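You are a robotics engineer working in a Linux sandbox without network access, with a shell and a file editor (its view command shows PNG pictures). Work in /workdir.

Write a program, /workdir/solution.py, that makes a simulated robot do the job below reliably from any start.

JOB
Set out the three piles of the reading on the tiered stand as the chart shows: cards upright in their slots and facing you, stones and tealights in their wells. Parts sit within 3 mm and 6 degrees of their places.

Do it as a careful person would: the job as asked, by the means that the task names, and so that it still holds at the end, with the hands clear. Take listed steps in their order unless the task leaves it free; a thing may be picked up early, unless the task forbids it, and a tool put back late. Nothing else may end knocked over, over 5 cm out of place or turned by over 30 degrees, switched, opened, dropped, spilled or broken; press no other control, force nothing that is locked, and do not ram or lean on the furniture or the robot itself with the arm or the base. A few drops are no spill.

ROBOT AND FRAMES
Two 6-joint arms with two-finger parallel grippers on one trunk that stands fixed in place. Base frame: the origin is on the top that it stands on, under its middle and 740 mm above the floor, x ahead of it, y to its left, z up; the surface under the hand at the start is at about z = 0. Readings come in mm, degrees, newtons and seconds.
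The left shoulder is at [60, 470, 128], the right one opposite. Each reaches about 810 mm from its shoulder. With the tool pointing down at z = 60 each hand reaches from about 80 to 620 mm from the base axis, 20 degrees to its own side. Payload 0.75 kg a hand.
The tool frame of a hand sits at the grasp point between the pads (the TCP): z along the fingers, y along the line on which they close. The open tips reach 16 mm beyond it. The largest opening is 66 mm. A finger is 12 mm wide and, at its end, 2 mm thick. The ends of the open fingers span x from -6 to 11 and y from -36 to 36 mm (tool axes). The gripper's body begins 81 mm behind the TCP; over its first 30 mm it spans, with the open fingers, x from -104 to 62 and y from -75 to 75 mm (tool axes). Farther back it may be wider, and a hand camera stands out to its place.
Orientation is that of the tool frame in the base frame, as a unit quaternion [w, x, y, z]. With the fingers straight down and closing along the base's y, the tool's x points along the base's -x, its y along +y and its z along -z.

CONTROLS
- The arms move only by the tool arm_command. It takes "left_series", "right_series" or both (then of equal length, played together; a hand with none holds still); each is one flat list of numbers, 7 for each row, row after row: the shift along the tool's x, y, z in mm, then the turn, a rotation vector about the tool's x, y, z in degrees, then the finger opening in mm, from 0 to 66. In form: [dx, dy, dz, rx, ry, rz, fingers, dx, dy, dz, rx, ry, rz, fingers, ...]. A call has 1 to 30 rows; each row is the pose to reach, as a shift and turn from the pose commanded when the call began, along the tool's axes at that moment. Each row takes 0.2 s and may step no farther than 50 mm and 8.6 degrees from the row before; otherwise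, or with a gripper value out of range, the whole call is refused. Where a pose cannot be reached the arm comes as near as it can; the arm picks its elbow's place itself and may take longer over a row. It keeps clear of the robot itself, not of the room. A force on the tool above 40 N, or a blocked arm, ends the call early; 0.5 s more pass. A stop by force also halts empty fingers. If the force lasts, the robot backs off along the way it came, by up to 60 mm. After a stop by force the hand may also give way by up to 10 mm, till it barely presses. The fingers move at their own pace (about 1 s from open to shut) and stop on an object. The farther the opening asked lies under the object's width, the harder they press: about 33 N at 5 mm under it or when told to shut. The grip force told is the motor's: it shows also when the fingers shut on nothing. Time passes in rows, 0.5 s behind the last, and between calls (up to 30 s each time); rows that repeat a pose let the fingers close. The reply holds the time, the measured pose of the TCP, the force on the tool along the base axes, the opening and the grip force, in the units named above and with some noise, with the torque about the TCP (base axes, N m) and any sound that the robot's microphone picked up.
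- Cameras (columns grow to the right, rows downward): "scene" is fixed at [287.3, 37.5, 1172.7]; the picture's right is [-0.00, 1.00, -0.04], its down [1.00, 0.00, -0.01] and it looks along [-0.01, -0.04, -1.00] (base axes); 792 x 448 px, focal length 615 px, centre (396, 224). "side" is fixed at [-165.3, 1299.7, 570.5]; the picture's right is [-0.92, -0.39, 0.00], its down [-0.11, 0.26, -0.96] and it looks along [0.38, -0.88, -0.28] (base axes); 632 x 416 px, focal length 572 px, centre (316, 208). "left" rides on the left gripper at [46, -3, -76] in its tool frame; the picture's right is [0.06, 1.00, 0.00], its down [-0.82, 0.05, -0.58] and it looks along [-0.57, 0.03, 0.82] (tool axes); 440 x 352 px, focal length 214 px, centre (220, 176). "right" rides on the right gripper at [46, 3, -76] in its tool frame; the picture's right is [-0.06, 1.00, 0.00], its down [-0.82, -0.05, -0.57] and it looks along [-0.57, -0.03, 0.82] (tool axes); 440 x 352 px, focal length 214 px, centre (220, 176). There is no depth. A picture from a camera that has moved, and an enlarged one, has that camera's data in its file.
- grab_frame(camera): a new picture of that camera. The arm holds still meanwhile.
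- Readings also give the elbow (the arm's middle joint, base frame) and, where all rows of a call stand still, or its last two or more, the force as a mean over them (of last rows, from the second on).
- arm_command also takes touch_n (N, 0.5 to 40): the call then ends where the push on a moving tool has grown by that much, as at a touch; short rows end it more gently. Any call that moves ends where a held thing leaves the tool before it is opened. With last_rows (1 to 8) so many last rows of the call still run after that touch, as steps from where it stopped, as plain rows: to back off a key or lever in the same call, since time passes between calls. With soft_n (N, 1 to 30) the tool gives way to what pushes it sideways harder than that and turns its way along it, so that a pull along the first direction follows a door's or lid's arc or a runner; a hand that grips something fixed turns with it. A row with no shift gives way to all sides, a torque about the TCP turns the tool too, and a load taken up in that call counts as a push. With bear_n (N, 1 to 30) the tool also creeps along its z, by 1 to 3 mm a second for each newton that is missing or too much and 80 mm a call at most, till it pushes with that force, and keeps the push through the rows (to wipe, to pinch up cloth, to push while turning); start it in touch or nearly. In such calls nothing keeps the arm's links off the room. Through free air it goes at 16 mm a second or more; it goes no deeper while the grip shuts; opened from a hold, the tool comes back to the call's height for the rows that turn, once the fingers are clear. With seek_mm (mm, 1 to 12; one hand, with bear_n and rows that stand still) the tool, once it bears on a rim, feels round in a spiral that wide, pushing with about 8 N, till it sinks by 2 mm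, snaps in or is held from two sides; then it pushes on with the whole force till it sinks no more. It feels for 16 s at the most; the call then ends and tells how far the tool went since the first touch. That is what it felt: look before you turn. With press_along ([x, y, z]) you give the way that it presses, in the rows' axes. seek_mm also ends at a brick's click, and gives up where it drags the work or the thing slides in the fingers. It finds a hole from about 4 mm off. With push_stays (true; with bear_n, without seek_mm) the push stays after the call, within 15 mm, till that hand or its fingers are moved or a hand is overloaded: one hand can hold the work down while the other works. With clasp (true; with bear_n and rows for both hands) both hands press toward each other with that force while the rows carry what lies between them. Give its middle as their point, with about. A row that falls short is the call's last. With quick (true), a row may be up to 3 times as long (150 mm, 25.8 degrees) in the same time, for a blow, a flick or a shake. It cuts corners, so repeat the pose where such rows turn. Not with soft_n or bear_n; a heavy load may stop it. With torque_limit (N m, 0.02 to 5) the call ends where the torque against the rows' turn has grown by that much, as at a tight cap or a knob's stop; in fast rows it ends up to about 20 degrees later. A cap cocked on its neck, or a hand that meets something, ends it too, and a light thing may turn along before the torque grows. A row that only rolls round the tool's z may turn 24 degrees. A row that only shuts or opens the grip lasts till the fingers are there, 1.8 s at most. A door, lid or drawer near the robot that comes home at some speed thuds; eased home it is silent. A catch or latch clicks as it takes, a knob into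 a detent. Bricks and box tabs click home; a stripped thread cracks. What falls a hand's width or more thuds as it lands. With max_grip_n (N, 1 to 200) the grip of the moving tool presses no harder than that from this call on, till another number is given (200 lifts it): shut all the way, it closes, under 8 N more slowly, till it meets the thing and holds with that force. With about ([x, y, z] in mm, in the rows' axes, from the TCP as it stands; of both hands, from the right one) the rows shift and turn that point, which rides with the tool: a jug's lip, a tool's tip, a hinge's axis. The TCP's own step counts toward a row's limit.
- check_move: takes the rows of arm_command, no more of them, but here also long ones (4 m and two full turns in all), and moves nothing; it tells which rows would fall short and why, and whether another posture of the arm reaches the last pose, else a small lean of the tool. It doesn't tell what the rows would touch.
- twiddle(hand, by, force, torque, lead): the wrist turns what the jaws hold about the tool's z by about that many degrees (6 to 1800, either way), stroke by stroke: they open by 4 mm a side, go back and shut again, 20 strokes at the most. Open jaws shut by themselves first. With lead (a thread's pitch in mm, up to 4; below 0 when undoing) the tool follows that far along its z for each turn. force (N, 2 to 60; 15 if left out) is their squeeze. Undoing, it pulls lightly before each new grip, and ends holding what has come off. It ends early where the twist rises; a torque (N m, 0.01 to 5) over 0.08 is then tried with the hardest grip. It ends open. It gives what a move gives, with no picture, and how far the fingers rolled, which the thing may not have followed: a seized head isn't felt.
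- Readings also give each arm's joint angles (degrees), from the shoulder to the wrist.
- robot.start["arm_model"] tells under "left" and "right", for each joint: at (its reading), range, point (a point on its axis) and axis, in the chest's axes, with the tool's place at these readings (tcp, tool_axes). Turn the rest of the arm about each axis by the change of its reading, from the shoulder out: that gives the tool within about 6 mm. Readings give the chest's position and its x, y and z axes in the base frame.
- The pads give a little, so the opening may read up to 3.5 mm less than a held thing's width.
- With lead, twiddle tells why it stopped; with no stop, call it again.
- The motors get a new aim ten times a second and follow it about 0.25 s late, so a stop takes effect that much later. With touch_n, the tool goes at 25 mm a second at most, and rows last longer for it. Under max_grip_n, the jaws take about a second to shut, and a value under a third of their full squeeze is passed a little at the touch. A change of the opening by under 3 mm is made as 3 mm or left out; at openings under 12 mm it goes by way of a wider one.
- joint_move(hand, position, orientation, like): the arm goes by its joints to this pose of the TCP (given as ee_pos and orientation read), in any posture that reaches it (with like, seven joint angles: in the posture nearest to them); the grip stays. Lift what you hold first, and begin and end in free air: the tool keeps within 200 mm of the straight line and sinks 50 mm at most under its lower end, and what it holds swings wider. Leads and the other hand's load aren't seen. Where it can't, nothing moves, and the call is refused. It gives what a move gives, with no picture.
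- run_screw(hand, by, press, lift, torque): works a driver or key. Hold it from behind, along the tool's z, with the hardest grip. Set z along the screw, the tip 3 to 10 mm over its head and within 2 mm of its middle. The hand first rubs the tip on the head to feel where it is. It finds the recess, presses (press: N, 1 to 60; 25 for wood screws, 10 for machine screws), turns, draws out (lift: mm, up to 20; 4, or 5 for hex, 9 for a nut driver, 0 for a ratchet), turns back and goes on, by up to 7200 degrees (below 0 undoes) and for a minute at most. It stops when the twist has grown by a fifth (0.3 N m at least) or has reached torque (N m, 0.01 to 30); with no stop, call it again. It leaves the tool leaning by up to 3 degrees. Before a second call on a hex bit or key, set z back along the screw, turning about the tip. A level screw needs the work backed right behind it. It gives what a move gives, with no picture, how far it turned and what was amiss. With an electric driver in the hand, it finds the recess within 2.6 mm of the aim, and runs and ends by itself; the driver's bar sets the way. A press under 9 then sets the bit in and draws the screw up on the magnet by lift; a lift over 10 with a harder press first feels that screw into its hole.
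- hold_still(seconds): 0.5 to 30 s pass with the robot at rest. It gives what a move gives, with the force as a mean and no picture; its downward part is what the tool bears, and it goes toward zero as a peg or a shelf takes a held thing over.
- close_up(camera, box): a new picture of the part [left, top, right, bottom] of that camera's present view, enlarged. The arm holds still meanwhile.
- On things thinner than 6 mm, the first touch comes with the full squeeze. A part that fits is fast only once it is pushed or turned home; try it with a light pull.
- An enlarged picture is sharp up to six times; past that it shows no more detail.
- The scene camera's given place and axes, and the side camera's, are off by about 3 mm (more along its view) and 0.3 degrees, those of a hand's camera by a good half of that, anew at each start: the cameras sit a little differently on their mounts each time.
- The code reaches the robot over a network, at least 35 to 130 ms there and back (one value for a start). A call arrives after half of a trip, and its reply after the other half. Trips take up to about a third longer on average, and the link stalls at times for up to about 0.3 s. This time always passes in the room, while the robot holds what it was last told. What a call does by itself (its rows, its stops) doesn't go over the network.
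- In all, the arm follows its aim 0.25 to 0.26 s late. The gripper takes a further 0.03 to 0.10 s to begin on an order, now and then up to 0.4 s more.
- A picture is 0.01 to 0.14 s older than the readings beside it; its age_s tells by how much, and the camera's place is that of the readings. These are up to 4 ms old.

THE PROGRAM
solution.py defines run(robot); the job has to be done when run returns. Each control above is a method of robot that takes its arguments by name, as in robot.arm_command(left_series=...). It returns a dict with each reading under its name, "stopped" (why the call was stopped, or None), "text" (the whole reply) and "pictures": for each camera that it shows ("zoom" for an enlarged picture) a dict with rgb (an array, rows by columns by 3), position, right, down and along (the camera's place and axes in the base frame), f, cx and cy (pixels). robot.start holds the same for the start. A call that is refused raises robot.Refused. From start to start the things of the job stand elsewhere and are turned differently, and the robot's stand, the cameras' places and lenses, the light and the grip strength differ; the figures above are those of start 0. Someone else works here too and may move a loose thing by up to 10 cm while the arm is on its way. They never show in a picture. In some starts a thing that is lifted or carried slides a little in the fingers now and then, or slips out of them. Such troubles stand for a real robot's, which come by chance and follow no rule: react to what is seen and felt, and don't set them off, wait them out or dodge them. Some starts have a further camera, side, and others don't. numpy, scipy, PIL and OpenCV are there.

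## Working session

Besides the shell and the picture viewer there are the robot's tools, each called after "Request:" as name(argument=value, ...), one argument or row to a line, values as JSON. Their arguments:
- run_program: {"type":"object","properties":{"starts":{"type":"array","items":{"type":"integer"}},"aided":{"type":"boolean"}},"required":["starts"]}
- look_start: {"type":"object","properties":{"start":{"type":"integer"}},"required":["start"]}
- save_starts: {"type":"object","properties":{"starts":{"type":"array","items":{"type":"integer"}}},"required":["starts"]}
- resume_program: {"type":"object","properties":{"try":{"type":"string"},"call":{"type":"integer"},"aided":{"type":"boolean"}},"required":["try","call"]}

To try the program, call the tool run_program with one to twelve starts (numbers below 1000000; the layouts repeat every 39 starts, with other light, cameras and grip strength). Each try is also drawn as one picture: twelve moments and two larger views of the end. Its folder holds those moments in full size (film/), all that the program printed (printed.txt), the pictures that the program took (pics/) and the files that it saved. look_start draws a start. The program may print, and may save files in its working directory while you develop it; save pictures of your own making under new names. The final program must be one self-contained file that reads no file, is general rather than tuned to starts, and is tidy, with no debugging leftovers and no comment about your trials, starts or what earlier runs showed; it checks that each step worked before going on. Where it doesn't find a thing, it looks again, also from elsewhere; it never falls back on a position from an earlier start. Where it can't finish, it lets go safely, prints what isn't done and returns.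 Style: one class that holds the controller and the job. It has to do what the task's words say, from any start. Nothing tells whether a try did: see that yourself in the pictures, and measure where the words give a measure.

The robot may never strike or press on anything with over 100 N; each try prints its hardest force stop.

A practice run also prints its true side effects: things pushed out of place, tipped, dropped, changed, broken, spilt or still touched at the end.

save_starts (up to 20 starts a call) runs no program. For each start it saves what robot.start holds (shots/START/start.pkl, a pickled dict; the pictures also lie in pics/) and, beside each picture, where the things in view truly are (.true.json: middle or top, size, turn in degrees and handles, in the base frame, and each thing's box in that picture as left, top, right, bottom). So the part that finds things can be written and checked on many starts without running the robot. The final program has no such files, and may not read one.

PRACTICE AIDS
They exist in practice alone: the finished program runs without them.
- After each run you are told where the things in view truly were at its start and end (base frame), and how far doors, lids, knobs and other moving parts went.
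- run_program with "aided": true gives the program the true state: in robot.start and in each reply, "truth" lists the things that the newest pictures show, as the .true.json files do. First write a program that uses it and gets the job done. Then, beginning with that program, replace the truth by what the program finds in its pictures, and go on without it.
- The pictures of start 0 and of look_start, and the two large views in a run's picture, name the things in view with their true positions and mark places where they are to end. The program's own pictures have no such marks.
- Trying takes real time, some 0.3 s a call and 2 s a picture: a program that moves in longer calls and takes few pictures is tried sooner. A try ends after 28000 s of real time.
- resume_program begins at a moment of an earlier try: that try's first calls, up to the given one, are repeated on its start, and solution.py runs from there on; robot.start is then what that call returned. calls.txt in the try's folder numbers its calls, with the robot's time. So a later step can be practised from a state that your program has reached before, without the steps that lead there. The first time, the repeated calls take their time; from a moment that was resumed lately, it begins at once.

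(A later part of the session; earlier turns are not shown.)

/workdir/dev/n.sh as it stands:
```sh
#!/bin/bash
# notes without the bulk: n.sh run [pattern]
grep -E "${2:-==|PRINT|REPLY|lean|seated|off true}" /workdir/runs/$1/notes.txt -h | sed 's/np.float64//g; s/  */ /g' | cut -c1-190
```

```bash
cd /workdir && cat src/e_look.py
```

```text
    # ---- looking

    def view(self, picture, arm):
        pose = self.camera_pose(arm, arm.error, arm.read_q) if arm else self.scene_pose
        balls = [arm_balls(a.shoulder, a.q[None], gripper_balls(a.width))[0] for a in self.arms]
        view = make_view(picture, given_pose(picture) if pose is None else pose, np.vstack(balls))
        view.camera = arm.name if arm else "scene"
        return view

    def look(self, arm=None):
        """A picture from an arm's camera, or else from the scene camera."""
        camera = arm.name if arm else "scene"
        return self.view(self.robot.grab_frame(camera=camera)["pictures"][camera], arm)

    def zoom(self, arm, points, most=6.0):
        """An enlarged picture of the part of a camera's view that holds these points."""
        camera = arm.name if arm else "scene"
        whole = self.view(self.robot.start["pictures"][camera], arm)
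        pixels = np.clip(project(whole, np.asarray(points, float)), 0, whole.size)
        scale = np.clip((np.ptp(pixels, axis=0) / whole.size).max(), 1 / most, 1)
        size = np.ceil(scale * whole.size / 2) * 2
        corner = np.clip((pixels.min(0) + pixels.max(0) - size) // 2, 0, whole.size - size)
        box = np.r_[corner, corner + size].astype(int).tolist()
        view = self.view(self.robot.close_up(camera=camera, box=box)["pictures"]["zoom"], arm)
        view.zoom = view.f / whole.f
        return view

    def vantage(self, arm, points, wishes, distances, yaws=range(-180, 180, 30), skip=()):
        """Joint angles from which the camera has these points in plain view, or None.

        wishes are directions to look in and distances how far off, the best first.
        """
        points = np.atleast_2d(points)
        rank, distance, yaw, aim = [a.ravel() for a in np.meshgrid(
            range(len(wishes)), np.array(distances, float), yaws, range(len(SIGHTS)))]
        sight = unit(wishes)[rank]
        axes = pointing_down(yaw)
        axes = swing((axes @ SIGHTS[aim, :, None])[..., 0], sight) @ axes
        eyes = (points.min(0) + points.max(0)) / 2 - distance[:, None] * sight
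        tools = frame(eyes - axes @ arm.mount[:3, 3], axes)
        q = inverse(arm.shoulder, tools)
        cost = (np.minimum(0.4 * rank, 0.8 + 0.1 * rank) + np.abs(distance - distances[0]) / 80
                + np.linalg.norm((q - arm.q) * TRAVEL, axis=1) / 700 + 0.3 * aim
                + np.maximum(0, 45 - q[:, 2]) / 30)
        usable = np.flatnonzero(in_range(q))
        if len(usable):
            gaps = self.gaps(arm, q[usable], self.hand_balls(arm, WIDEST), self.obstacles())
            usable = usable[gaps > 16]
        view = self.view(self.robot.start["pictures"][arm.name], arm)
        blockers, others = self.blockers(skip), self.balls_now(self.other(arm))
        own, best = gripper_balls(WIDEST), (np.inf, None)
        for i in usable[np.argsort(cost[usable])]:
            if cost[i] > best[0]:
                break
            view.pose = tools[i] @ arm.mount
            view.balls = np.vstack([others, moved_balls(tools[i], own)])
            missed = 1 - (seen(view, points, blockers) & in_picture(view, points, 12)).mean()
            if missed < 0.7 and cost[i] + 12 * missed < best[0]:
                best = cost[i] + 12 * missed, q[i]
        return best[1]

    def face(self, arm, points, wishes, distances, **options):
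        """Bring an arm's camera to where it sees these points; False if there is no way."""
        q = self.vantage(arm, points, wishes, distances, **options)
        if q is not None:
            self.travel(arm, q, WIDEST)
        return q is not None

    def ahead(self, *directions):
        """Directions of the stand's frame, in the base frame."""
        return np.array(directions, float) @ self.stand[:3, :3].T

    # ---- calibration

    def steady(self, view, doubt=0.25, also=()):
        """Correct a view's camera pose by what it shows of the stand."""
        fit = resect(view, moved_edges(self.stand, stand_edges()), self.blockers() + list(also),
                     doubt)
        self.fitted("stand", view, None, fit)
        if fit.count >= 12 and fit.share > 0.45:
            view.pose = fit.pose
        return fit

    def sight_stand(self, arm):
        """Find the stand in the arm's picture and refine what is known of the arm."""
        view = self.look(arm)
        fit = self.steady(view, (7.5, 3, 3, 1.5, 1)[min(len(arm.sightings), 4)])
        if fit.count < 50 or fit.share < 0.5:
            return None
        slack = np.diag(np.square([0.2] * 3 + [0.05] * 3))
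        spread = np.linalg.inv(fit.information / 2 + 1e-6 * np.eye(6)) + slack
        arm.sightings.append(Record(read_q=arm.read_q, pose=fit.pose,
                                    weight=np.linalg.cholesky(np.linalg.inv(spread)).T))

        def misses(error):
            parts = [s.weight @ difference(s.pose, self.camera_pose(arm, error, s.read_q))
                     for s in arm.sightings]
            return np.concatenate([part / (1 + part @ part / 40) ** 0.25 for part in parts]
                                  + [error / UNKNOWNS])

        before = arm.q
        arm.error = least_squares(misses, arm.error, x_scale=UNKNOWNS, max_nfev=25).x
        self.correct(arm)
        arm.goal = arm.goal + arm.q - before
        return view

    def calibrate(self, arm):
        """Look at the stand from many postures, to learn where the arm truly is."""
        side, views = arm.side, []
        forth, across = self.ahead((1, 0, 0), (0, -side, 0))
        postures = [((-10, 60), 0.2 * across, 330, 0), ((0, 110), 0.1 * across, 270, -80),
                    ((0, 110), 0.3 * across, 270, 80), ((0, -60), 0.9 * across, 280, 90),
                    ((0, -20), 0.6 * across, 260, -90), ((0, 60), 0.7 * forth, 270, 0),
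                    ((-30, 130), -0.3 * forth, 260, -30), ((-20, -90), 1.3 * across, 260, -90)]
        for attempt in range(2):
            for (x, y), slant, distance, yaw in postures:
                wishes = [slant + more * across - UP for more in (0, 0.2, 0.45, 0.8)]
                if self.face(arm, place(self.stand, (x, side * y, 70)), wishes,
                             distance + 25 * attempt + np.array([0, 30, 60]), yaws=[side * yaw]):
                    views.append(self.sight_stand(arm))
            views = [view for view in views if view is not None]
            if len(views) >= 6:
                break
        if len(views) < 4:
            raise Trouble(f"the {arm.name} camera cannot make out the stand")
        self.learn_grey(views)

    def learn_grey(self, views):
        """Take a camera's colour cast from the grey mat."""
        points = plan_grid(np.arange(-108, 150, 8.0), np.arange(-280, 280, 8.0), MAT_TOP)
        points, solids = place(self.stand, points.reshape(-1, 3)), stand_solids(self.stand)
        points = points[clearance(np.c_[points, np.full(len(points), 6.0)][:, None], solids) > 0]
        self.greys[views[0].camera] = hue(np.vstack(
            [colours_at(view, points)[seen(view, points, solids)] for view in views]))

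    # ---- the survey

    def survey(self):
        """Find the stand and the chart, read the chart, and find the cards and parts."""
        for arm in self.arms:
            self.anchor(arm, 30.0)
        for arm in self.arms:
            self.park(arm)
            self.set_fingers(arm, 0.0)
            arm.idle_squeeze = arm.squeeze
            self.set_fingers(arm, WIDEST)
        self.find_furniture()
        for arm in self.arms:
            self.calibrate(arm)
            if not self.things:
                self.read_chart(arm)
            if self.things:
                self.find_cards(arm, arm.side, 0)
            self.park(arm)
        if not self.things:
            raise Trouble("the chart cannot be read")
        for attempt in range(4):
            for arm in self.arms:
                if self.missing(cards=True):
                    self.find_cards(arm, arm.side if attempt < 3 else -arm.side, attempt)
                    self.park(arm)
        self.surveyed = True
        self.find_parts()

    def missing(self, cards):
        return [thing for thing in self.things
                if thing.pose is None and (thing.kind == "card") == cards]

    def find_furniture(self):
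        for attempt in range(3):
            view = self.look()
            stand, fit = find_stand(view)
            view.pose = stand @ invert(fit.pose) @ view.pose
            chart = find_chart(view, stand)
            if fit.share > 0.55 and chart.share > 0.5:
                self.stand, self.chart, self.scene_pose = stand, chart.pose, view.pose
                self.learn_grey([view])
                view, fit = self.fit_stand(stand, stand_edges())
                view.pose = self.scene_pose = stand @ invert(fit.pose) @ view.pose
                self.landmarks = landmarks(view, stand)
                return
            for arm in self.arms:
                self.travel(arm, arm.q + [6 * arm.side, -8, 0, 0, 0, 0])
        raise Trouble("the stand or the chart is not to be seen")

    def fit_stand(self, guess, edges):
        """An enlarged picture from the scene camera, and the fit of the stand in it."""
        view = self.zoom(None, place(guess, box_corners((0, 0, 45), (120, 192, 38))))
        solids = stand_solids(guess) + [
            thing_solid(thing.kind, guess @ invert(self.stand) @ thing.pose, 5.0)
            for thing in self.things if thing.pose is not None]
        fit = fit_edges([view], edges, guess, (6, 6, 0.01, 0.01, 0.01, 2),
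                        view.zoom * np.array([4, 3, 2, 2]), solids, 0.7 * view.zoom ** 0.5)
        self.fitted("scene", view, None, fit)
        return view, fit

    def follow_stand(self):
        """The mat slides easily: see where it is now, with the stand and all else on it."""
        _, fit = self.fit_stand(self.stand, self.landmarks)
        if fit.share < 0.78:
            _, elsewhere = self.fit_stand(find_stand(self.look())[0], self.landmarks)
            fit = elsewhere if elsewhere.count > fit.count else fit
        if fit.share < 0.55 or fit.count < 50:
            return
        move = fit.pose @ invert(self.stand)
        for thing in self.things:
            thing.goal.pose = move @ thing.goal.pose
            if thing.pose is not None and self.inset(middle_of(thing.kind, thing.pose)) > 0:
                thing.pose = move @ thing.pose
        self.stand, self.racks = fit.pose, [move @ rack for rack in self.racks]

    def inset(self, point):
        """How far within the mat's rim a point lies."""
        x, y, _ = place(invert(self.stand), point)
        return min(x - MAT_FRONT, MAT_BACK - x, MAT_HALF_WIDTH - abs(y))

    def on_stand(self, point):
        x, y, _ = place(invert(self.stand), point)
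        return STAND_FRONT < x < STAND_BACK and abs(y) < STAND_HALF_WIDTH

    def read_chart(self, arm):
        """Learn from the chart which card and which parts go where."""
        faces, spots = {}, {}
        for attempt in range(3):
            for piles in ((0, 1, 2),) if attempt == 0 else ((0,), (1,), (2,)):
                if all((step, pile) in faces and (kind, pile) in spots
                       for pile in piles for step in range(3) for kind in WELLS):
                    continue
                ys = [CHART_COLUMNS[pile] + y for pile in piles for y in (24, -24)]
                points = place(self.chart, [(-2, y - 45 * (z < 50), z) for y in ys
                                            for z in (25, 60, 160, 260)])
                wishes = self.ahead(*[(1, -arm.side * k, -0.6 - 0.3 * attempt)
                                      for k in (0.2, 0.4, 0.6, 0.9)])
                if not self.face(arm, points, wishes, (380, 430, 480, 330)):
                    continue
                fit = fit_edges([self.look(arm)], chart_edges(), self.chart, (9, 9, 6, 1, 1, 2),
                                (12, 8, 6, 4, 3, 2), tolerance=1.0)
                if fit.share > 0.55:
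                    self.chart = fit.pose
                    self.read_piles(arm, piles, faces, spots)
        if len(faces) < 9 or len(spots) < 6:
            return
        self.things = [Record(kind="card", name=f"the {STEP_NAMES[step]} card of pile {pile + 1}",
                              face=face, edges=face_edges(face), back_edges=back_edges(),
                              goal=self.slot(step, pile))
                       for (step, pile), face in faces.items()]
        for kind in WELLS:
            names = [key for key in PART_COLOURS if key[1] == kind]
            unlike = [[np.linalg.norm(spots[kind, pile] - PART_COLOURS[key]) for key in names]
                      for pile in range(3)]
            self.things += [Record(kind=kind, colour=names[i][0], goal=self.well(kind, pile),
                                   name=f"the {names[i][0]} {kind} of pile {pile + 1}")
                            for pile, i in zip(*linear_sum_assignment(unlike))]
        for thing in self.things:
            vars(thing).update(pose=None, exact=False, done=False, plumb=True, fallen=False,
                               let_go=0.0, lost_at=self.stand[:3, 3], false_leads=[])

    def read_piles(self, arm, piles, faces, spots):
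        """Add the pictures of some piles' cards and the colours of their parts."""
        views = [self.zoom(arm, place(self.chart, box_corners((0, CHART_COLUMNS[pile] - 22, z),
                                                              (0, 50, half))))
                 for pile in piles for z, half in ((72, 53), (191, 69))]
        fit = fit_chart(views, self.chart)
        for view, pile in product(views, piles if fit.share > 0.6 else ()):
            for step in range(3):
                points = thumbnail_points(fit.pose, step, pile)
                if seen(view, points[::14, ::12].reshape(-1, 3)).all():
                    faces.setdefault((step, pile), sample(view.rgb, project(view, points)))
            for kind, (across, up) in CHART_SPOTS.items():
                y = CHART_COLUMNS[pile]
                ring = place(fit.pose, turn(0, np.arange(0, 360, 30))[:, :, 1] * 6
                             + (0, y + across, up))
                paper = place(fit.pose, [(0, y - 29 + k, up) for k in (-2, 0, 2)])
                if seen(view, np.vstack([ring, paper])).all():
                    spots[kind, pile] = hue(colours_at(view, ring)) - hue(colours_at(view, paper))

    def find_cards(self, arm, side, attempt):
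        """Look for the missing cards in the holders on one side of the stand."""
        middle = self.stand @ frame(((35, -30, 90, 35)[attempt], side * 345, 0))
        points = place(middle, box_corners((0, 0, 135), (115, 55, 18)))
        slants = (0.3, 0.5, 0, -0.3, 0.8) if side == arm.side else (1.0, 1.3, 1.6)
        wishes = self.ahead(*[(1, side * k, -1.3) for k in slants])
        if not self.face(arm, points, wishes, (330, 370, 290, 410, 460)):
            return
        view, cards = self.zoom(arm, points, 1.3), self.missing(cards=True)
        found = find_faces(view, [card.face for card in cards], middle)
        for (score, pose), card in sorted(zip(found, cards), key=lambda pair: -pair[0][0]):
            others = [other.pose for other in self.things if other.pose is not None]
            if score > 0.72 and all(np.linalg.norm((other - pose)[:3, 3] * [1, 0.2, 1]) > 14
                                    for other in others):
                card.pose = pose
        poses = [None if card.pose is None else
                 self.fit_card(view, card, card.pose, (5, 5, 0.5, 0.2, 0.7, 3), 4) for card in cards]
        for card, pose in zip(cards, poses):
            card.pose, card.exact = pose, pose is not None
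            if card.exact:
                self.racks.append(frame(pose[:3, 3], turn(2, heading(pose))))

    def fit_card(self, view, card, pose, spread, reach=8, leans=(0,)):
        """The pose of a card in a view, or None; it is within about spread of this pose."""
        solids, fits = self.blockers([card]), []
        depth = (middle_of("card", pose) - view.pose[:3, 3]) @ view.pose[:3, 2]
        for lean in leans:
            start = nudged(pose, [0, 0, 0, 0, lean, 0])
            _, shift = best_shift(view, moved_edges(start, card.edges), solids, reach)
            fits.append(fit_edges([view], card.edges, pose, spread, (5, 4, 3, 2, 2), solids, 0.9,
                                  start=shifted(start, view.pose[:3, :2] @ shift * depth / view.f)))
        fit = max(fits, key=lambda fit: fit.count)
        self.fitted("card", view, card, fit)
        return fit.pose if fit.share > 0.5 and fit.count >= 20 else None

    def fitted(self, *what):
        pass

    def see_card(self, arm, card):
        """Measure how a card stands where it was last known, from where the arm's camera is."""
        view = self.look(arm)
        seat, slack = frame(card.pose[:3, 3], turn(2, heading(card.pose))), 3.0
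        for step, pile in product(range(3), range(3)):
            slot = self.slot(step, pile).pose
            if np.linalg.norm((seat - slot)[:2, 3]) < 10:
                seat, slack = slot, 0.5
        pose = self.fit_card(view, card, seat, (3, 4, 4, 3, 4, 2), 8, (-4.5, 0, 4.5))
        if pose is not None and abs(pose[2, 3] - seat[2, 3]) < 6 and abs(pose[2, 1]) < 0.04:
            pose = self.fit_card(view, card, seat, (slack, 1.5, 0.5, 0.1, 4, 0.7), 6,
                                 [difference(seat, pose)[4]])
        card.exact = pose is not None
        card.pose = pose if card.exact else card.pose

    def measure_card(self, arm, card):
        """Look at the head of a standing card from close by; whether it is there."""
        self.park(self.other(arm))
        card.exact = False
        points = place(card.pose, [(-3, y, z) for y in (-40, 0, 40) for z in (95, 118, 140)])
        for downs, distances in (((1.4, 2.0, 1.0), (210, 250, 300)), ((0.8, 1.1), (280, 330, 240))):
            wishes = self.ahead(*[(1, -arm.side * across, -down) for down in downs
                                  for across in (0, 0.5, -0.5, 1.0)])
            if self.face(arm, points, wishes, distances, skip=[card]):
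                self.see_card(arm, card)
            if card.exact:
                break
        return card.exact

    # ---- finding a card that has fallen

    def fallen_fits(self, views, card, spots, guesses=()):
        """A card's best fits in views of about these spots, but not where other cards are."""
        self.classify(views[0])
        others = [middle_of("card", other.pose) for other in self.things
                  if other.kind == "card" and other.pose is not None and other is not card]
        guesses = [*guesses] + [pose for spot in spots
                                for pose in guess_fallen(views[0], card, spot)]
        return [fit for fit in fit_fallen(views, card, guesses, self.blockers([card]))
                if fit.count > 60 and fit.share > 0.35
                and -15 < middle_of("card", fit.pose)[2] < 450
                and all(np.linalg.norm(middle_of("card", fit.pose) - other) > 12
                        for other in others)][:3]

    def measure_fallen(self, arm, card):
        """Look at a fallen card from above and twice from close by; whether it is there."""
        for each in self.arms:
            self.park(each)
        views, fits = [], []
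        for camera in (None, arm, arm):
            middle, normal = middle_of("card", card.pose), card.pose[:3, 0]
            if camera is not None:
                points = place(card.pose, face_points()[5::26, 4::22].reshape(-1, 3)) + 4 * UP
                wishes = [wish for wish in fan(-normal * np.sign(normal[2] - 0.2 * normal[0])
                                               - 0.8 * UP)
                          if all(angle_between(wish, middle - view.pose[:3, 3]) > 25
                                 for view in views[:-1])]
                if not self.face(arm, points, wishes, (270, 320, 370), skip=[card]):
                    break
            views.insert(0, self.zoom(camera, box_corners(middle, (85, 85, 30)),
                                      1.5 if camera else 2.5))
            fits = self.fallen_fits(views, card, [middle],
                                    [card.pose] + [fit.pose for fit in fits[1:]])
            if fits and fits[0].share > 0.45:
                card.pose = fits[0].pose
        for fit in fits[:1]: self.fitted("fallen", views[0], card, fit)
        card.exact = bool(fits) and fits[0].share > 0.45 and fits[0].count > 200
        return card.exact

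    def search_card(self, card):
        """Look for a card about where it was lost, then farther off; whether it is found."""
        grid = place(self.stand, plan_grid((-130, 110), range(-440, 441, 220), 0.0).reshape(-1, 3))
        near = card.lost_at * [1, 1, 0]
        spots = sorted(grid, key=lambda spot: np.linalg.norm(spot - near))
        slants = [(0, 0), (0.8, 0), (-0.6, 0.3), (0, 0.9), (0.3, -0.6)]
        leads = []
        for spot, slant in [*product([near], [None] + slants), *product(spots, [None]),
                            *product(spots[:4], slants[:2])]:
            arm, card.pose = self.nearest_arm(frame(spot)), None
            self.park(self.other(arm))
            if slant is None:
                self.park(arm)
                view, heights = self.zoom(None, box_corners(spot + 70 * UP, (180, 180, 0))), [70]
            elif self.face(arm, box_corners(spot + 110 * UP, (50, 50, 0)),
                           fan(self.ahead((slant[0], -arm.side * slant[1], -1))[0]), (340, 390)):
                view, heights = self.look(arm), [40, 110, 165]
            else:
                continue
            for fit in self.fallen_fits([view], card, spot + np.outer(heights, UP))[:1]:
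                self.fitted("lead", view, card, fit)
                if all(np.linalg.norm(difference(lead, fit.pose)) > 15 for lead in leads):
                    card.pose = fit.pose
                    leads.append(fit.pose)
                    if self.measure_fallen(self.nearest_arm(card.pose), card):
                        return True
        card.pose = None
        return False

    def find_card(self, card):
        """Find out where a card is: where it was, in its slot, or fallen."""
        if card.pose is not None and card.fallen:
            if self.measure_fallen(self.nearest_arm(card.pose), card):
                return
        elif card.pose is not None:
            for pose in [card.pose] + [card.goal.pose] * int(self.vacant(card, card.goal)):
                card.pose = pose
                if self.measure_card(self.nearest_arm(pose), card):
                    return
        if not self.search_card(card):
            raise Trouble(f"{card.name} is not to be seen")
        misses = [difference(seat.pose, card.pose) for seat in self.stopovers(card)]
        card.fallen = all(np.linalg.norm(miss[:3]) > 8 or np.linalg.norm(miss[3:]) > 7
                          for miss in misses)

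    # ---- finding the stones and the tealights

    def classify(self, view):
        if not hasattr(view, "classes"):
            covers = [place(card.pose, box_corners((0, 0, 80), (3, 52, 66)))
                      for card in self.things if card.kind == "card" and card.pose is not None]
            covers.append(place(self.chart, box_corners((0, 0, 162), (1, 214, 144))))
            view.classes = colour_classes(view, self.greys[view.camera], covers)

    def blobs(self, view, part):
        self.classify(view)
        return [blob for blob in find_blobs(view, part, self.ground() + stand_solids(self.stand))
                if all(np.linalg.norm(blob.point - lead) > 20 for lead in part.false_leads)]

    def spot_parts(self, view):
        """Give a rough place to each part that is missing or has been moved."""
        for part in self.things:
            if part.kind == "card" or any(part is arm.held for arm in self.arms):
                continue
            blobs = self.blobs(view, part)
            if part.pose is not None:
                middle = middle_of(part.kind, part.pose)
                if any(np.linalg.norm(project(view, middle) - blob.pixel) * np.linalg.norm(
                        middle - view.pose[:3, 3]) / view.f < 12 for blob in blobs):
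                    continue
                gone = seen(view, box_corners(middle + 6 * UP, 6), self.blockers([part])).all()
                blobs = [blob for blob in blobs if gone and blob.flaw < 0.8
                         and np.linalg.norm(blob.point - middle) < 150]
            if blobs and blobs[0].flaw < 1.2:
                part.pose = pose_about(part.kind, blobs[0].point)
                part.exact = part.done = False

    def find_parts(self):
        """Look over the table, from above and then by hand, till no part is missing."""
        self.spot_parts(self.look())
        tour = [(190, 120), (60, 245), (220, 320), (-130, 200), (60, 470), (-150, 30), (170, -20),
                (-60, 450)]
        for (x, y), arm in product(tour, self.arms):
            if not self.missing(cards=False):
                break
            self.park(self.other(arm))
            wishes = self.ahead(*[(a, -arm.side * b, -1) for a, b in
                                  ((0, 0), (0.25, 0), (0, 0.3), (0.3, 0.4), (0.5, 0), (0, 0.8))])
            if self.face(arm, place(self.stand, box_corners((x, arm.side * y, 20), (60, 60, 0))),
                         wishes, (330, 290, 380)):
                self.spot_parts(self.look(arm))

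    def close_views(self, arm, part):
        """Two enlarged views of a part and its neighbours, from well apart."""
        views = []
        for _ in range(3):
            middle = middle_of(part.kind, part.pose)
            wishes = [wish for wish in fan(-UP)
                      if all(angle_between(wish, middle - view.pose[:3, 3]) > 30 for view in views)]
            if len(views) == 2 or not self.face(arm, box_corners(middle + 4 * UP, 9), wishes,
                                                (200, 240, 290), skip=[part]):
                break
            view = self.zoom(arm, box_corners(middle, (50, 50, 10)), 2.3)
            if self.on_stand(middle):
                self.steady(view, 0.4)
            self.spot_parts(view)
            if self.blob_at(view, part, part.pose) is None:
                self.spot_parts(self.look(arm))
            else:
                views.append(view)
        return views

    def blob_at(self, view, part, pose):
        """The blob in a view that stands for a part at about this pose."""
        middle = middle_of(part.kind, pose)
        pixel, size = project(view, middle), np.linalg.norm(middle - view.pose[:3, 3]) / view.f
        return next((blob for blob in self.blobs(view, part)
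                     if np.linalg.norm(blob.pixel - pixel) * size < 25), None)

    def measure_part(self, part):
        """Find a part's exact pose from close by, and its neighbours' too."""
        middle = middle_of(part.kind, part.pose)
        for arm in sorted(self.arms, key=lambda arm: np.linalg.norm(arm.shoulder - middle)):
            self.park(self.other(arm))
            views = self.close_views(arm, part)
            for other in self.things:
                if other.kind != "card" and other.pose is not None and (
                        other is part or not other.exact):
                    blobs = [self.blob_at(view, other, other.pose) for view in views]
                    blobs = [blob for blob in blobs if blob is not None]
                    if len(blobs) == 2 or (blobs and other is part):
                        fit = fit_part(other.kind, blobs, self.blockers([other]))
                        self.fitted("part", blobs[0].view, other, fit)
                        least = 0.55 if other is part else 0.8
                        if fit.share > least and fit.count >= 48 * least * len(blobs):
                            other.pose, other.exact = self.settled(other, fit.pose, blobs), True
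            if part.exact:
                return
            if views:
                part.false_leads.append(middle_of(part.kind, part.pose))
                break
        part.pose = None
        raise Trouble(f"{part.name} is not where it seemed to be")

    def settled(self, part, pose, blobs):
        """A measured pose, set true on the table or the mat where it nearly is."""
        middle, axis = middle_of(part.kind, pose), pose[:3, 2]
        if self.on_stand(middle):
            return pose
        if angle_between(axis, UP) < 8:
            axis, height = UP, HALF_SIZES[part.kind][2]
        elif part.kind == "stone" and abs(axis[2]) < 0.1:
            axis, height = axis * [1, 1, 0], HALF_SIZES[part.kind][0]
        else:
            return pose
        level = MAT_TOP * (self.inset(middle) + middle[2] - height > MAT_TOP / 2)
        if middle[2] - height > level + 6:
            return pose
        resting = pose_about(part.kind, np.r_[middle[:2], level + height], axis)
        upward = np.abs(resting[2, :3])
        return fit_outline(part.kind, [blob.view for blob in blobs], resting,
                           np.r_[6 * (1 - upward), 4 * upward] + 0.02, self.blockers([part]),
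                           4.5, 0.25).pose
```

```bash
cd /workdir && cat src/d_motion.py
```

```text
# --------------------------------------------------------------------------
# The controller and the job

# What is unknown about an arm, and by how much: joint offsets, shoulder place,
# camera mount (shift, turn) and how the joints give under their load.
UNKNOWNS = np.r_[1.5, 1.5, 1.5, 3, 3, 3, 8, 8, 4, 1.5, 1.5, 1.5, 0.2, 0.2, 0.2,
                 0.01, 0.35, 0.3, 0.2, 0.2, 0.01]
# Lines of sight of a hand's camera, in tool axes: over the open fingers, and between them.
SIGHTS = unit([(-0.16, 0.0, 1.0), (-0.36, 0.0, 1.0)])
# Seen from aslant, a card seems this much nearer along its width than it is.
SIDE_VIEW_BIAS = 0.8
# Rough mm of hand travel for a degree of each joint.
TRAVEL = np.array([8.0, 8.0, 6.0, 4.0, 4.0, 3.0])
# Handling: the middle of the pads in the tool's frame, where they take a thing,
# how far the fingers open beyond it, and how high it is lifted.
PAD, FINGERTIP = np.array([1.0, 0.0, 8.0]), 16.0
GRIP_HEIGHT = {"card": CARD_HEIGHT - 14, "stone": 21.0, "tealight": 15.0}
OPEN_WIDTHS = {"card": 16.0, "stone": 44.0, "tealight": 54.0}
LET_GO_WIDTHS = {"card": 18.0, "stone": 40.0, "tealight": 50.0}
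PICK_RISE, PUT_RISE = 45.0, 28.0
HAND_OVER_WIDTH = 26.0
# Where else to try, ahead and to the left, when a thing comes down on the rim of its place.
SEARCH = [(0, 0), (0, 0), (2, 0), (-2, 0), (0, 2.5), (0, -2.5), (2, 3), (-2, -3), (2, -3), (-2, 3),
          (3.5, 0), (-3.5, 0)]
# The most tilt that a thing shows when it sits in its place.
SEATED_TILTS = {"card": 1.3, "stone": 9.0, "tealight": 4.5}
# Seconds within which a card that is not quite plumb sinks into a plain lean.
SETTLING_TIME = 210.0
# What it costs, in the planner's units, to set a thing down on the way.
STOPOVER_COST = 7.0


class Reading:
    """Drives both arms and lays out the reading."""

    def __init__(self, robot):
        self.robot = robot
        self.arms = [self.new_arm(name, side) for name, side in (("left", 1), ("right", -1))]
        self.stand = self.chart = self.scene_pose = self.landmarks = None
        self.things, self.racks, self.greys = [], [], {}
        self.surveyed = False
        self.random = np.random.default_rng(0)
        self.take(robot.start)
        for arm in self.arms:
            arm.mount = invert(arm.read) @ given_pose(robot.start["pictures"][arm.name])
            arm.asked = min(max(arm.width, 0.0), WIDEST)

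    def new_arm(self, name, side):
        start = self.robot.start
        shoulder = np.add(start["chest position"], start["arm_model"][name]["point"][1])
        return Record(name=name, side=side, base=shoulder, shoulder=shoulder, held=None,
                      error=np.zeros(len(UNKNOWNS)), sightings=[], command=None,
                      goal=None, lean=np.zeros(6), adrift=True)

    def other(self, arm):
        return self.arms[arm is self.arms[0]]

    # ---- readings

    def take(self, reply):
        """Keep the readings of a reply."""
        self.time = reply["t"]
        for arm in self.arms:
            if arm.name + "_ee_pos" in reply:
                w, x, y, z = reply[arm.name + "_orientation"]
                arm.read = frame(reply[arm.name + "_ee_pos"],
                                 Rotation.from_quat([x, y, z, w]).as_matrix())
                arm.joints = reply[arm.name + "_joint angles"]
                arm.width, arm.squeeze = reply[arm.name + "_width"], reply[arm.name + "_grip_force"]
            self.correct(arm)
        return reply

    def correct(self, arm):
        """Work out an arm's true angles and tool pose from its readings."""
        arm.read_q = inverse(arm.base, arm.read)
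        arm.shoulder = arm.base + arm.error[6:9]
        arm.q = arm.read_q + self.offsets(arm.error, arm.read_q)
        arm.tool = forward(arm.shoulder, arm.q)

    @staticmethod
    def offsets(error, q):
        return error[:6] + error[15:] * joint_loads(q)

    def camera_pose(self, arm, error, read_q):
        tool = forward(arm.base + error[6:9], read_q + self.offsets(error, read_q))
        return tool @ nudged(arm.mount, error[9:15])

    # ---- the room

    def hand_balls(self, arm, width=None):
        balls = gripper_balls(arm.width if width is None else width, 6.0)
        if arm.held is None:
            return balls
        return np.vstack([balls, moved_balls(invert(arm.grip), thing_balls(arm.held.kind))])

    def balls_now(self, arm):
        return arm_balls(arm.shoulder, arm.q[None], self.hand_balls(arm))[0]

    def furniture(self):
        """The solids that block a view."""
        solids = stand_solids(self.stand) if self.stand is not None else []
        if self.chart is not None:
            half = CHART_WIDTH / 2 + 2
            solids.append(solid(self.chart, (0, -half, -12), (12, half, CHART_HEIGHT + 2)))
        return solids + [solid(rack, (-10, -57, -10), (10, 57, RACK_DEPTH)) for rack in self.racks]

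    def loose(self, skip=()):
        carried = [arm.held for arm in self.arms]
        return [thing_solid(thing.kind, thing.pose,
                            0.0 if thing.exact or thing.kind == "card" else 5.0)
                for thing in self.things
                if thing.pose is not None and not any(thing is s for s in (*skip, *carried))]

    def blockers(self, skip=()):
        return self.furniture() + self.loose(skip)

    def ground(self):
        """The table and the mat on it."""
        solids = [solid(frame(), (-400, -900, -99), (900, 900, 0))]
        if self.stand is not None:
            solids.append(solid(self.stand, (MAT_FRONT, -MAT_HALF_WIDTH, -9),
                                (MAT_BACK, MAT_HALF_WIDTH, MAT_TOP)))
        return solids

    def obstacles(self, skip=()):
        world = frame()
        solids = [solid(world, (-52, -52, 0), (52, 52, 1200), True),
                  solid(world, (-400, -52, 0), (0, 52, 1200)),
                  solid(world, (725, -900, 0), (900, 900, 1200)),
                  solid(world, (-400, -900, 0), (900, -620, 1200)),
                  solid(world, (-400, 790, 0), (900, 900, 1200))]
        solids += [solid(frame(arm.shoulder * [1, 1, 0]), (-r, -r, 0), (r, r, top), True)
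                   for arm in self.arms for r, top in ((112, 22), (62, 170))]
        return solids + self.ground() + self.blockers(skip) + self.unexplored(skip)

    def unexplored(self, wanted):
        """Room that counts as filled: the table's far ends, unless a wanted thing lies
        there, and wherever the chart and the cards may be while they are not yet found."""
        solids = []
        if self.chart is None:
            solids.append(solid(frame((490, 0, 0), turn(1, 25.0)), (0, -420, 0), (99, 420, 320)))
        if not self.surveyed:
            return solids + [solid(frame(), (150, -560, 0), (520, 560, 160))]
        for side in (-1, 1):
            end = solid(self.stand @ frame((160, side * 660, 0)), (-160, -140, 0), (160, 140, 72))
            spots = [[(*thing.pose[:3, 3], 30)] for thing in wanted if thing.pose is not None]
            if not spots or clearance(np.array(spots), [end]).min() > 0:
                solids.append(end)
        return solids

    def gaps(self, arm, q, hand_balls, solids):
        """An arm's clearance from the solids and the other arm, at each row of angles."""
        balls, other = arm_balls(arm.shoulder, np.atleast_2d(q), hand_balls), self.other(arm)
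        if other.held is not None:
            solids = solids + [thing_solid(other.held.kind, other.tool @ invert(other.grip))]
        return np.minimum(clearance(balls[:, :-3], solids),
                          ball_clearance(balls, self.balls_now(other)) - 8)

    # ---- moving

    def anchor(self, arm, rise=0.0):
        """Make the commanded pose known by naming one outright."""
        arm.adrift = False
        self.assume_command(arm)
        for lift in (rise, 0.0):
            pose = shifted(arm.command, lift * UP)
            x, y, z, w = Rotation.from_matrix(pose[:3, :3]).as_quat().tolist()
            try:
                self.take(self.robot.joint_move(hand=arm.name, position=pose[:3, 3].tolist(),
                                                orientation=[w, x, y, z], like=arm.joints))
            except self.robot.Refused:
                continue
            arm.command, arm.goal = pose, arm.q
            return

    def assume_command(self, arm):
        arm.command = forward(arm.base, arm.read_q - droop(arm.q))
        arm.goal, arm.lean = arm.q, np.zeros(6)

    def send(self, arm, poses, widths=None):
        """Command some poses in one call."""
        rows = [[*difference(arm.command, pose), width]
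                for pose, width in zip(poses, widths or [arm.asked] * len(poses))]
        reply = self.take(self.robot.arm_command(
            **{arm.name + "_series": np.round(rows, 4).ravel().tolist()}))
        arm.command = poses[-1]
        if reply["stopped"]:
            for each in self.arms:
                self.assume_command(each)
                each.adrift = True
            raise Trouble(f"the {arm.name} arm was {reply['stopped']}")

    def play(self, arm, path, width=None):
        """Run through rows of true angles, leading each joint by its droop and friction."""
        if arm.adrift:
            self.anchor(arm)
        arm.asked = arm.asked if width is None else float(width)
        poses = [arm.command]
        for q in path:
            arm.lean = np.clip(0.5 * arm.lean + (q - arm.goal) / 0.08, -1, 1)
            arm.goal = q
            pose = forward(arm.base, q - self.offsets(arm.error, q - arm.error[:6]) - droop(q)
                           + friction(q) * arm.lean)
            step = difference(poses[-1], pose)
            parts = int(max(np.linalg.norm(step[:3]) / 49, np.linalg.norm(step[3:]) / 8.4)) + 1
            poses += [nudged(poses[-1], step * i / parts) for i in range(1, parts)] + [pose]
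        for first in range(1, len(poses), 30):
            self.send(arm, poses[first:first + 30])

    @staticmethod
    def eased(length, pace):
        """Shares of a way for each row, starting and ending slowly."""
        rows = int(np.ceil(np.pi / 2 * length / pace)) + 1
        return (1 - np.cos(np.pi * np.arange(1, rows + 1) / rows)) / 2

    def route(self, arm, target, width, margin=14.0):
        """Way points in joint space that keep clear of everything."""
        hand, solids = self.hand_balls(arm, max(width, arm.width)), self.obstacles()
        ends = np.array([arm.q, target])
        nodes = [ends]
        tools = forward(arm.shoulder, ends)
        nodes += [inverse(arm.shoulder, shifted(tools, rise * UP)) for rise in (35, 80, 140)]
        blend = self.random.uniform(-0.1, 1.1, (90, 1))
        nodes.append(ends[0] + blend * (ends[1] - ends[0]) + [0, -12, 0, 0, 0, 0]
                     + self.random.normal(size=(90, 6)) * [12, 14, 18, 10, 10, 10])
        nodes = np.vstack(nodes)
        usable = in_range(nodes) & (self.gaps(arm, nodes, hand, solids) > margin)
        usable[:2] = True
        nodes = nodes[usable]
        end_gaps = self.gaps(arm, ends, hand, solids)
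        lengths = np.linalg.norm((nodes[:, None] - nodes) * TRAVEL, axis=-1)
        costs, checked = lengths + 120, np.zeros(lengths.shape, bool)
        for _ in range(250):
            _, before = dijkstra(costs, indices=1, return_predecessors=True)
            if before[0] < 0:
                break
            way = [0]
            while way[-1] != 1:
                way.append(before[way[-1]])
            for i, j in zip(way, way[1:]):
                if checked[i, j]:
                    continue
                q = np.linspace(nodes[i], nodes[j], int(lengths[i, j] / 14) + 2)
                away = np.linalg.norm((q[:, None] - ends) * TRAVEL, axis=-1)
                wanted = np.minimum(margin, (end_gaps - 2 + 0.1 * away).min(1))
                if (self.gaps(arm, q, hand, solids) < wanted).any():
                    costs[i, j] = costs[j, i] = 0
                    break
                checked[i, j] = checked[j, i] = True
            else:
                return nodes[way]
        if margin > 8:
            return self.route(arm, target, width, margin - 3)
        raise Trouble(f"the {arm.name} arm finds no free way")

    def travel(self, arm, target, width=None):
        """Go through free air to these joint angles."""
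        width = arm.asked if width is None else width
        way, path = self.route(arm, target, width), []
        for a, b in zip(way, way[1:]):
            poses = forward(arm.shoulder, np.linspace(a, b, 6))
            steps = np.array([difference(*pair) for pair in zip(poses, poses[1:])])
            length = max(np.linalg.norm(steps[:, :3], axis=1).sum(),
                         5.5 * np.linalg.norm(steps[:, 3:], axis=1).sum())
            path += list(a + self.eased(length, 44)[:, None] * (b - a))
        self.play(arm, path, width)
        if np.linalg.norm((arm.q - target) * TRAVEL) > 12:
            self.anchor(arm)
            self.play(arm, np.linspace(arm.q, target, 4)[1:])

    def line(self, arm, start, end, pace):
        """Rows of joint angles for a straight way between two tool poses."""
        step = difference(start, end)
        length = max(np.linalg.norm(step[:3]), 3 * np.linalg.norm(step[3:]))
        return inverse(arm.shoulder, np.array([nudged(start, share * step)
                                               for share in self.eased(length, pace)]))

    def glide(self, arm, pose, pace=14.0, width=None):
        """Go straight to a tool pose."""
        self.play(arm, self.line(arm, forward(arm.shoulder, arm.goal), pose, pace), width)

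    def shift(self, arm, step, aside=0.0):
        """Go straight on by a step from where the tool is, keeping its trim."""
        path = self.line(arm, arm.tool, shifted(arm.tool, step), 5.0)
        self.play(arm, path + arm.goal - arm.q + aside)

    @staticmethod
    def wrist_step(arm, pose, point, within):
        """A step of the joints that brings a point of the tool's frame plumb over where it is
        in that tool pose, or None if it is there.  The big joints stick and jump, so this is
        left to the wrist."""
        def misses(q):
            tool = forward(arm.shoulder, q)
            return np.r_[(place(tool, point) - place(pose, point))[:2] / within,
                         rotation_vector(tool[:3, :3] @ pose[:3, :3].T)[2] / 1.2]

        miss = misses(arm.q)
        if np.linalg.norm(miss) < 1:
            return None
        slopes = np.transpose([misses(arm.q + d) - miss for d in 0.01 * np.eye(6)[3:]]) / 0.01
        step = np.linalg.solve(slopes.T @ slopes + 0.05 * np.eye(3), -slopes.T @ miss)
        return np.r_[0, 0, 0, np.clip(0.7 * step, -2, 2)]

    def trim(self, arm, pose, point, within=0.8):
        """Bring a point of the tool's frame plumb over where it is in that tool pose."""
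        arm.goal = np.r_[arm.q[:3], arm.goal[3:]]
        for attempt in range(5):
            step = self.wrist_step(arm, pose, point, within * (1 + 0.15 * attempt))
            if step is None:
                break
            self.play(arm, [arm.goal + step])

    def set_fingers(self, arm, *widths):
        """Move the fingers to each of these openings in turn."""
        if arm.adrift:
            self.anchor(arm)
        arm.asked = widths[-1]
        self.send(arm, [arm.command] * (len(widths) + 1), [*widths, arm.asked])

    def relax(self, arm):
        """Stop pressing on whatever the hand touches."""
        arm.goal, arm.lean = arm.q, np.zeros(6)
        self.play(arm, [arm.goal])

    def park(self, arm):
        rest = np.array([-8.0 * arm.side, -28, 105, 0, 100, -8.0 * arm.side])
        if np.abs(arm.q - rest).max() > 6:
            self.travel(arm, rest)
```

```bash
cd /workdir && sed 's/np.float64//g; s/  */ /g' runs/027_start6/notes.txt | awk -F'[][ ]' '$2>=255 && $2<=400' | cut -c1-200 | head -120
```

```text
[256 t=444 p81] fit card leaf card left 210 0.76 err [ 1. -0.3 -0.2] tilt 0.2/0
[256 t=444 p81] fit card leaf card left 212 0.77 err [ 1. -0.2 -0.2] tilt 0.2/0
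[260 t=454 p81] shut 0.2 25.9 idle 19.7
[263 t=457 p82] scene 540 0.97 [0.03, -0.02, -0.0]
[265 t=462 p82] == DROPPED at [406.5 191.4 283.8]
[265 t=462 p82] ANCHOR left [0. 0. 0. 0. 0. 0.]
[266 t=463 p82] LOST leaf card tool [406.7 191.8 282.9]
[268 t=466 p82] ANCHOR right [ 0. -0. 0. -0. 0. 0.]
[269 t=467 p82] PRINT dropped on purpose
[270 t=467 p83] scene 537 0.98 [0.04, 0.01, 0.0]
[272 t=472 p84] fit card leaf card left 83 0.23 err [13.8 23.1 53.8] tilt 0.2/90
[274 t=474 p85] fit card leaf card left 34 0.17 err [15.9 26.3 48.8] tilt 6.0/90
[277 t=480 p86] fit card leaf card right 51 0.14 err [ -8.9 -447.9 102.7] tilt 3.0/90
[279 t=482 p87] fit card leaf card right 60 0.17 err [ 4.1 -436.5 98.8] tilt 10.1/90
[281 t=486 p88] fit lead leaf card scene 261 0.88 err [ 1.4 -0.5 -1.3] tilt 90.2/90
[287 t=521 p91] fit fallen leaf card left 744 0.84 err [2.7 0.1 1.6] tilt 89.4/90
[287 t=521 p91] == NO PLAN leaf card [ 7.1 442.1 -101.4] 89.4 true ([5.0, 442.0, -103.0], 90)
[287 t=521 p91] == RESULT leaf card False
[287 t=521 p91] == plan moon card right 3.4 goal z [0.0, 0.77, -0.64] at [ 316.5 -341.6 82.2] off [ -55.4 -464.9 -55.8]
[291 t=539 p92] fit card moon card right 285 0.79 err [2.7 1.3 3.1] tilt 0.3/0
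[291 t=539 p92] fit card moon card right 268 0.76 err [3.9 1.8 1. ] tilt 0.3/0
[295 t=548 p92] shut 0.2 23.4 idle 18.1
[298 t=551 p93] scene 544 0.99 [0.02, -0.03, 0.0]
[300 t=557 p93] == DROPPED at [292.2 9.5 316.6]
[300 t=557 p93] ANCHOR left [0. 0. 0. 0. 0. 0.]
[301 t=558 p93] ANCHOR right [ 0. -0. -0. -0. -0. 0.]
[302 t=558 p93] LOST moon card tool [292. 9.5 316.7]
[304 t=562 p93] PRINT dropped on purpose
[305 t=562 p94] scene 454 0.94 [0.02, -0.06, -0.0]
[307 t=566 p95] fit card moon card right 73 0.21 err [ 10.8 -242.8 19.6] tilt 1.4/79
[309 t=568 p96] fit card moon card right 57 0.24 err [ 19.2 -231.5 28.2] tilt 7.8/79
[312 t=574 p97] fit card moon card left 45 0.14 err [ 58.1 224.2 73.1] tilt 1.0/79
[314 t=576 p98] fit card moon card left 56 0.15 err [ 78.3 217.7 81.6] tilt 9.3/79
[316 t=580 p99] fit lead moon card scene 320 0.84 err [ 2.6 -3.5 3.9] tilt 78.9/79
[321 t=609 p102] fit fallen moon card right 867 0.76 err [ 2.5 -4.8 1. ] tilt 78.8/79
[321 t=609 p102] == pickup moon card right 16.8 w 28.560000000000002 pad [-39.8 133.3] z [0.87, 0.29, -0.39] at [ 309.7 -104.6 62. ] tilt 79
[327 t=639 p105] fit fallen moon card right 876 0.77 err [ 2.9 -5.3 1.1] tilt 78.8/79
[327 t=639 p105] == pickup moon card right 16.8 w 28.560000000000002 pad [-39.8 133.3] z [0.87, 0.29, -0.39] at [ 310.1 -105.1 62.1] tilt 79
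[330 t=656 p105] shut 11.8 25.2 idle 18.1
[333 t=664 p105] lifted lag [0.9 0.4 2.8]
[334 t=664 p106] scene 394 0.9 [0.13, 0.09, 0.03]
[336 t=668 p107] fit held moon card scene 244 0.65 err [ 3.5 -2.8 1.4] tilt 83.3/83
[336 t=668 p107] == grip changed by [ 0. 0.1 -1.5 -30.9 -0. -0. ]
[336 t=668 p107] == hand_over from right pad [-41.2 133.6]
[341 t=695 p107] shut 0.2 25.3 idle 19.7
[343 t=699 p107] now pad [ 18.9 127.9]
[346 t=711 p108] fit held moon card scene 237 0.66 err [2. 4.2 2.4] tilt 91.5/89
[346 t=711 p108] == grip changed by [-0. -1.1 3.9 -0.2 -0. -0. ]
[349 t=726 p109] fit card moon card right 269 0.75 err [-1. 0.1 5.7] tilt 2.5/2
[349 t=726 p109] gauged foot-goal [-2.2 0.8 43.7 0.1 2.5] sq 25.0
[351 t=728 p110] fit card moon card right 269 0.75 err [-0.9 -0.6 5.8] tilt 1.9/2
[351 t=728 p110] gauged foot-goal [ 0.7 -0.8 26.8 0.1 1.9] sq 24.7
[368 t=745 p111] fit card moon card right 271 0.75 err [-0.6 -0.5 6.3] tilt 2.1/2
[368 t=745 p111] gauged foot-goal [-1.1 2.2 25.3 0.8 2. ] sq 24.9
[378 t=755 p112] fit card moon card right 290 0.8 err [-0.2 -0.1 5.5] tilt 2.2/2
[378 t=755 p112] gauged foot-goal [ 1. -0.8 25.6 -0.3 2.2] sq 24.7
[387 t=764 p113] fit card moon card right 275 0.76 err [-0.5 -0.9 6.2] tilt 2.1/2
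[387 t=764 p113] gauged foot-goal [-2.1 0.5 26.2 0.6 2. ] sq 25.4
[400 t=776 p114] fit card moon card right 276 0.77 err [-0.8 -0.1 5.6] tilt 2.1/2
[400 t=776 p114] gauged foot-goal [-0.5 2.3 25.6 -0.2 2.1] sq 25.3
```

```bash
cd /workdir && for s in 2 33; do echo "--- $s"; dev/n.sh 027_start$s 'PRINT|REPLY|RESULT|DROPPED' | awk '{k=$0; sub(/^\[[^]]*\] /,"",k); if(k==p){c++}else{if(p!="")print first, (c>1?"x"c:""); first=$0; c=1}; p=k} END{print first, (c>1?"x"c:"")}' | head -30; done
```

```text
--- 2
[137 t=246 p47] REPLY stopped in row 6 (left hand): the held thing left the tool; the commanded pose is now the measured one [] [51.1, 17.4, 0.0, 84.3, 1.0, 97.2, -18.6] [7.3, -27.8, 0.0, 10 
[141 t=252 p47] PRINT the left arm was stopped in row 6 (left hand): the held thing left the tool; the commanded pose is now the measured one 
[220 t=374 p68] == DROPPED at [ 426.1 -150. 181.5] 
[220 t=374 p68] PRINT dropped on purpose 
[239 t=397 p73] == RESULT pink tealight True 
[426 t=690 p107] == DROPPED at [291.6 -77.4 411.1] 
[430 t=695 p107] PRINT dropped on purpose 
[503 t=897 p126] == RESULT star card True 
[581 t=1023 p140] == DROPPED at [331.6 79.8 449. ] 
[585 t=1027 p140] PRINT dropped on purpose 
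[601 t=1076 p149] == RESULT flame card False 
[1318 t=2068 p251] PRINT the top card of pile 1 does not go in x2
[1886 t=2987 p363] PRINT Not done: the top card of pile 2 
--- 33
[127 t=216 p46] == RESULT teal tealight True 
[308 t=507 p87] == DROPPED at [425.1 263.7 199.4] 
[312 t=511 p87] PRINT dropped on purpose 
[329 t=554 p96] == RESULT leaf card False 
[412 t=676 p106] PRINT the fingers have missed the middle card of pile 3 
[566 t=844 p123] PRINT the middle card of pile 3 does not go in x9
[1701 t=1964 p243] PRINT the left arm finds no free way 
[1766 t=2425 p275] PRINT the middle card of pile 3 is not to be seen x2
[1917 t=3029 p321] == DROPPED at [276.5 -43.5 333. ] 
[1921 t=3034 p321] PRINT dropped on purpose 
[1938 t=3082 p330] == RESULT key card False 
[1994 t=3170 p349] PRINT the pink stone of pile 2 is not where it seemed to be 
[2014 t=3195 p361] PRINT the teal tealight of pile 2 is not where it seemed to be 
```

```bash
cd /workdir && sed 's/np.float64//g; s/  */ /g' runs/027_start6/notes.txt | awk -F'[][ ]' '$2<=254' | grep -E "steady|fit card|scene|ANCHOR" | cut -c1-130 | head -70
```

```text
[0 t=0 p-1] ANCHOR left 
[1 t=1 p-1] ANCHOR right 
[10 t=13 p1] scene 545 0.94 [-0.49, -0.13, -0.06]
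[12 t=17 p2] steady left 71 0.76 [ 8. 5.1 -1.7 1.2 -3.9 -0.3]
[14 t=22 p3] steady left 187 0.82 [-2.5 -4.5 -1.9 -0.6 -0.2 0.1]
[17 t=30 p4] steady left 186 0.9 [-1. -0. 1.7 0. 0.4 0. ]
[19 t=32 p5] steady left 413 0.88 [ 2.1 -0.7 0.3 0. -0.2 0.1]
[22 t=41 p6] steady left 288 0.86 [0.3 0.9 0.9 0.3 0.1 0.2]
[24 t=46 p7] steady left 198 0.81 [ 0.5 6.9 2.6 1.4 -0.2 0.1]
[26 t=49 p8] steady left 282 0.87 [ 2.1 -0. 0.6 -0.1 -0.3 0. ]
[28 t=54 p9] steady left 165 0.82 [ 0.2 0.3 -0.5 0.1 -0. -0.1]
[47 t=76 p23] fit card river card left 184 0.88 err [ 0.4 0.2 -0.2] tilt 0.0/0
[47 t=76 p23] fit card flame card left 255 0.64 err [ 1.4 0.3 -0.2] tilt 0.4/0
[47 t=76 p23] fit card star card left 100 0.75 err [-0.9 0.1 -0.1] tilt 0.1/0
[47 t=76 p23] fit card leaf card left 129 0.85 err [-0.4 0.1 -0.1] tilt 0.1/0
[51 t=90 p24] steady right 406 0.85 [ 5.7 -1.2 2.5 -0.9 1. 2.9]
[53 t=94 p25] steady right 246 0.85 [ 1.5 4.8 -0.8 0.3 -0.1 -0.1]
[56 t=103 p26] steady right 41 0.85 [ 0.2 0.1 -0.2 0.6 0.1 0.1]
[58 t=105 p27] steady right 430 0.83 [-0.3 -0.8 0.4 0.1 -0.4 -0.6]
[61 t=114 p28] steady right 135 0.87 [ 2.7 0.6 -0.9 -0.1 -0.5 -0.7]
[63 t=119 p29] steady right 89 0.81 [ 1.7 0.7 -1.9 -0.1 0.1 0. ]
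[65 t=122 p30] steady right 330 0.91 [-1.6 1. 2.1 0.5 0.3 0.2]
[67 t=127 p31] steady right 41 0.85 [ 0.1 -1.3 -3.5 -0.4 0.1 -0.5]
[69 t=132 p32] fit card key card right 161 0.8 err [ 1.5 -0.6 -0.3] tilt 0.5/0
[69 t=132 p32] fit card sun card right 301 0.77 err [ 2.1 -0.4 -0.3] tilt 0.7/0
[69 t=132 p32] fit card heart card right 128 0.76 err [ 5.3 -1.7 0.2] tilt 0.2/0
[69 t=132 p32] fit card moon card right 259 0.72 err [ 4. -1.8 0.2] tilt 0.2/0
[72 t=138 p33] fit card feather card left 301 0.78 err [ 0.7 0.3 -0.2] tilt 0.2/0
[85 t=157 p38] scene 629 0.98 [0.01, 0.04, -0.01]
[87 t=160 p39] steady left 68 0.58 [-0.7 0.7 -0.1 -0. 0.1 0.3]
[89 t=162 p40] steady left 24 0.52 [-0.5 0. -0.4 0.2 -0.2 0.3]
[102 t=178 p41] steady left 25 0.96 [-0.1 0.8 -1.1 -0. -0. 0. ]
[104 t=184 p42] steady left 39 0.58 [ 2.1 -0.6 0.4 0.2 -0.7 -0.3]
[117 t=217 p46] scene 658 0.99 [0.01, -0.06, -0.01]
[119 t=220 p47] steady right 77 0.69 [ 0.7 0.4 -0.3 0.1 0. 0. ]
[121 t=222 p48] steady right 67 0.68 [ 1.1 1.5 -0.1 0.3 -0.1 0.1]
[132 t=237 p49] steady right 23 0.62 [-0.3 0.9 -0. -0.1 0. -0.1]
[134 t=244 p50] steady right 13 0.62 [ 0.6 0.2 0.7 0. 0.1 -0.1]
[142 t=256 p52] scene 662 0.99 [0.0, -0.05, -0.01]
[144 t=261 p53] steady right 39 0.68 [-0.1 0.3 0.1 0.2 0.1 -0.4]
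[146 t=263 p54] steady right 29 0.63 [ 0.3 0.2 0.2 0.2 0.2 -0.5]
[159 t=285 p55] steady left 38 0.83 [-0.5 0.4 -1.2 0. -0. 0.1]
[161 t=288 p56] steady left 56 0.62 [-1.3 -0.7 -1. -0.3 0.1 0.1]
[172 t=306 p60] scene 557 0.97 [-0.0, -0.06, -0.0]
[174 t=310 p61] steady left 56 0.76 [-1.3 0.3 0.1 -0.1 0.2 -0. ]
[176 t=311 p62] steady left 38 0.63 [-1.3 0.5 0.5 0.1 0.1 -0. ]
[187 t=325 p63] steady left 18 0.86 [-0.1 0.4 -1.3 0. -0. 0. ]
[189 t=328 p64] steady left 43 0.63 [-0.9 0.3 0.3 -0.2 -0.2 0.3]
[202 t=352 p68] scene 563 0.98 [0.02, -0.04, -0.01]
[204 t=354 p69] steady right 66 0.65 [ 1.1 1.2 -0.2 0.1 0.1 0.1]
[206 t=356 p70] steady right 44 0.67 [ 1.8 1.2 -0.4 -0.1 0.1 -0.1]
[217 t=371 p71] steady right 33 0.47 [ 0.2 0.7 0.3 -0.2 0.2 -0. ]
[219 t=375 p72] steady right 52 0.58 [ 2. -0.2 -0.8 -0.3 -0.2 -0.3]
[233 t=406 p76] scene 510 0.97 [0.02, -0.02, 0.0]
[235 t=411 p77] steady left 27 0.59 [-0.6 -0.3 0.4 -0. -0.1 0.3]
[237 t=413 p78] steady left 26 0.6 [-0.6 0. 0.9 0.3 -0.1 0.2]
[251 t=435 p79] steady right 43 0.55 [-0.9 -0.2 0.5 0.2 0.1 -0.1]
[253 t=438 p80] steady right 16 0.94 [-0.1 0.2 0.1 0. 0.1 -0.1]
```

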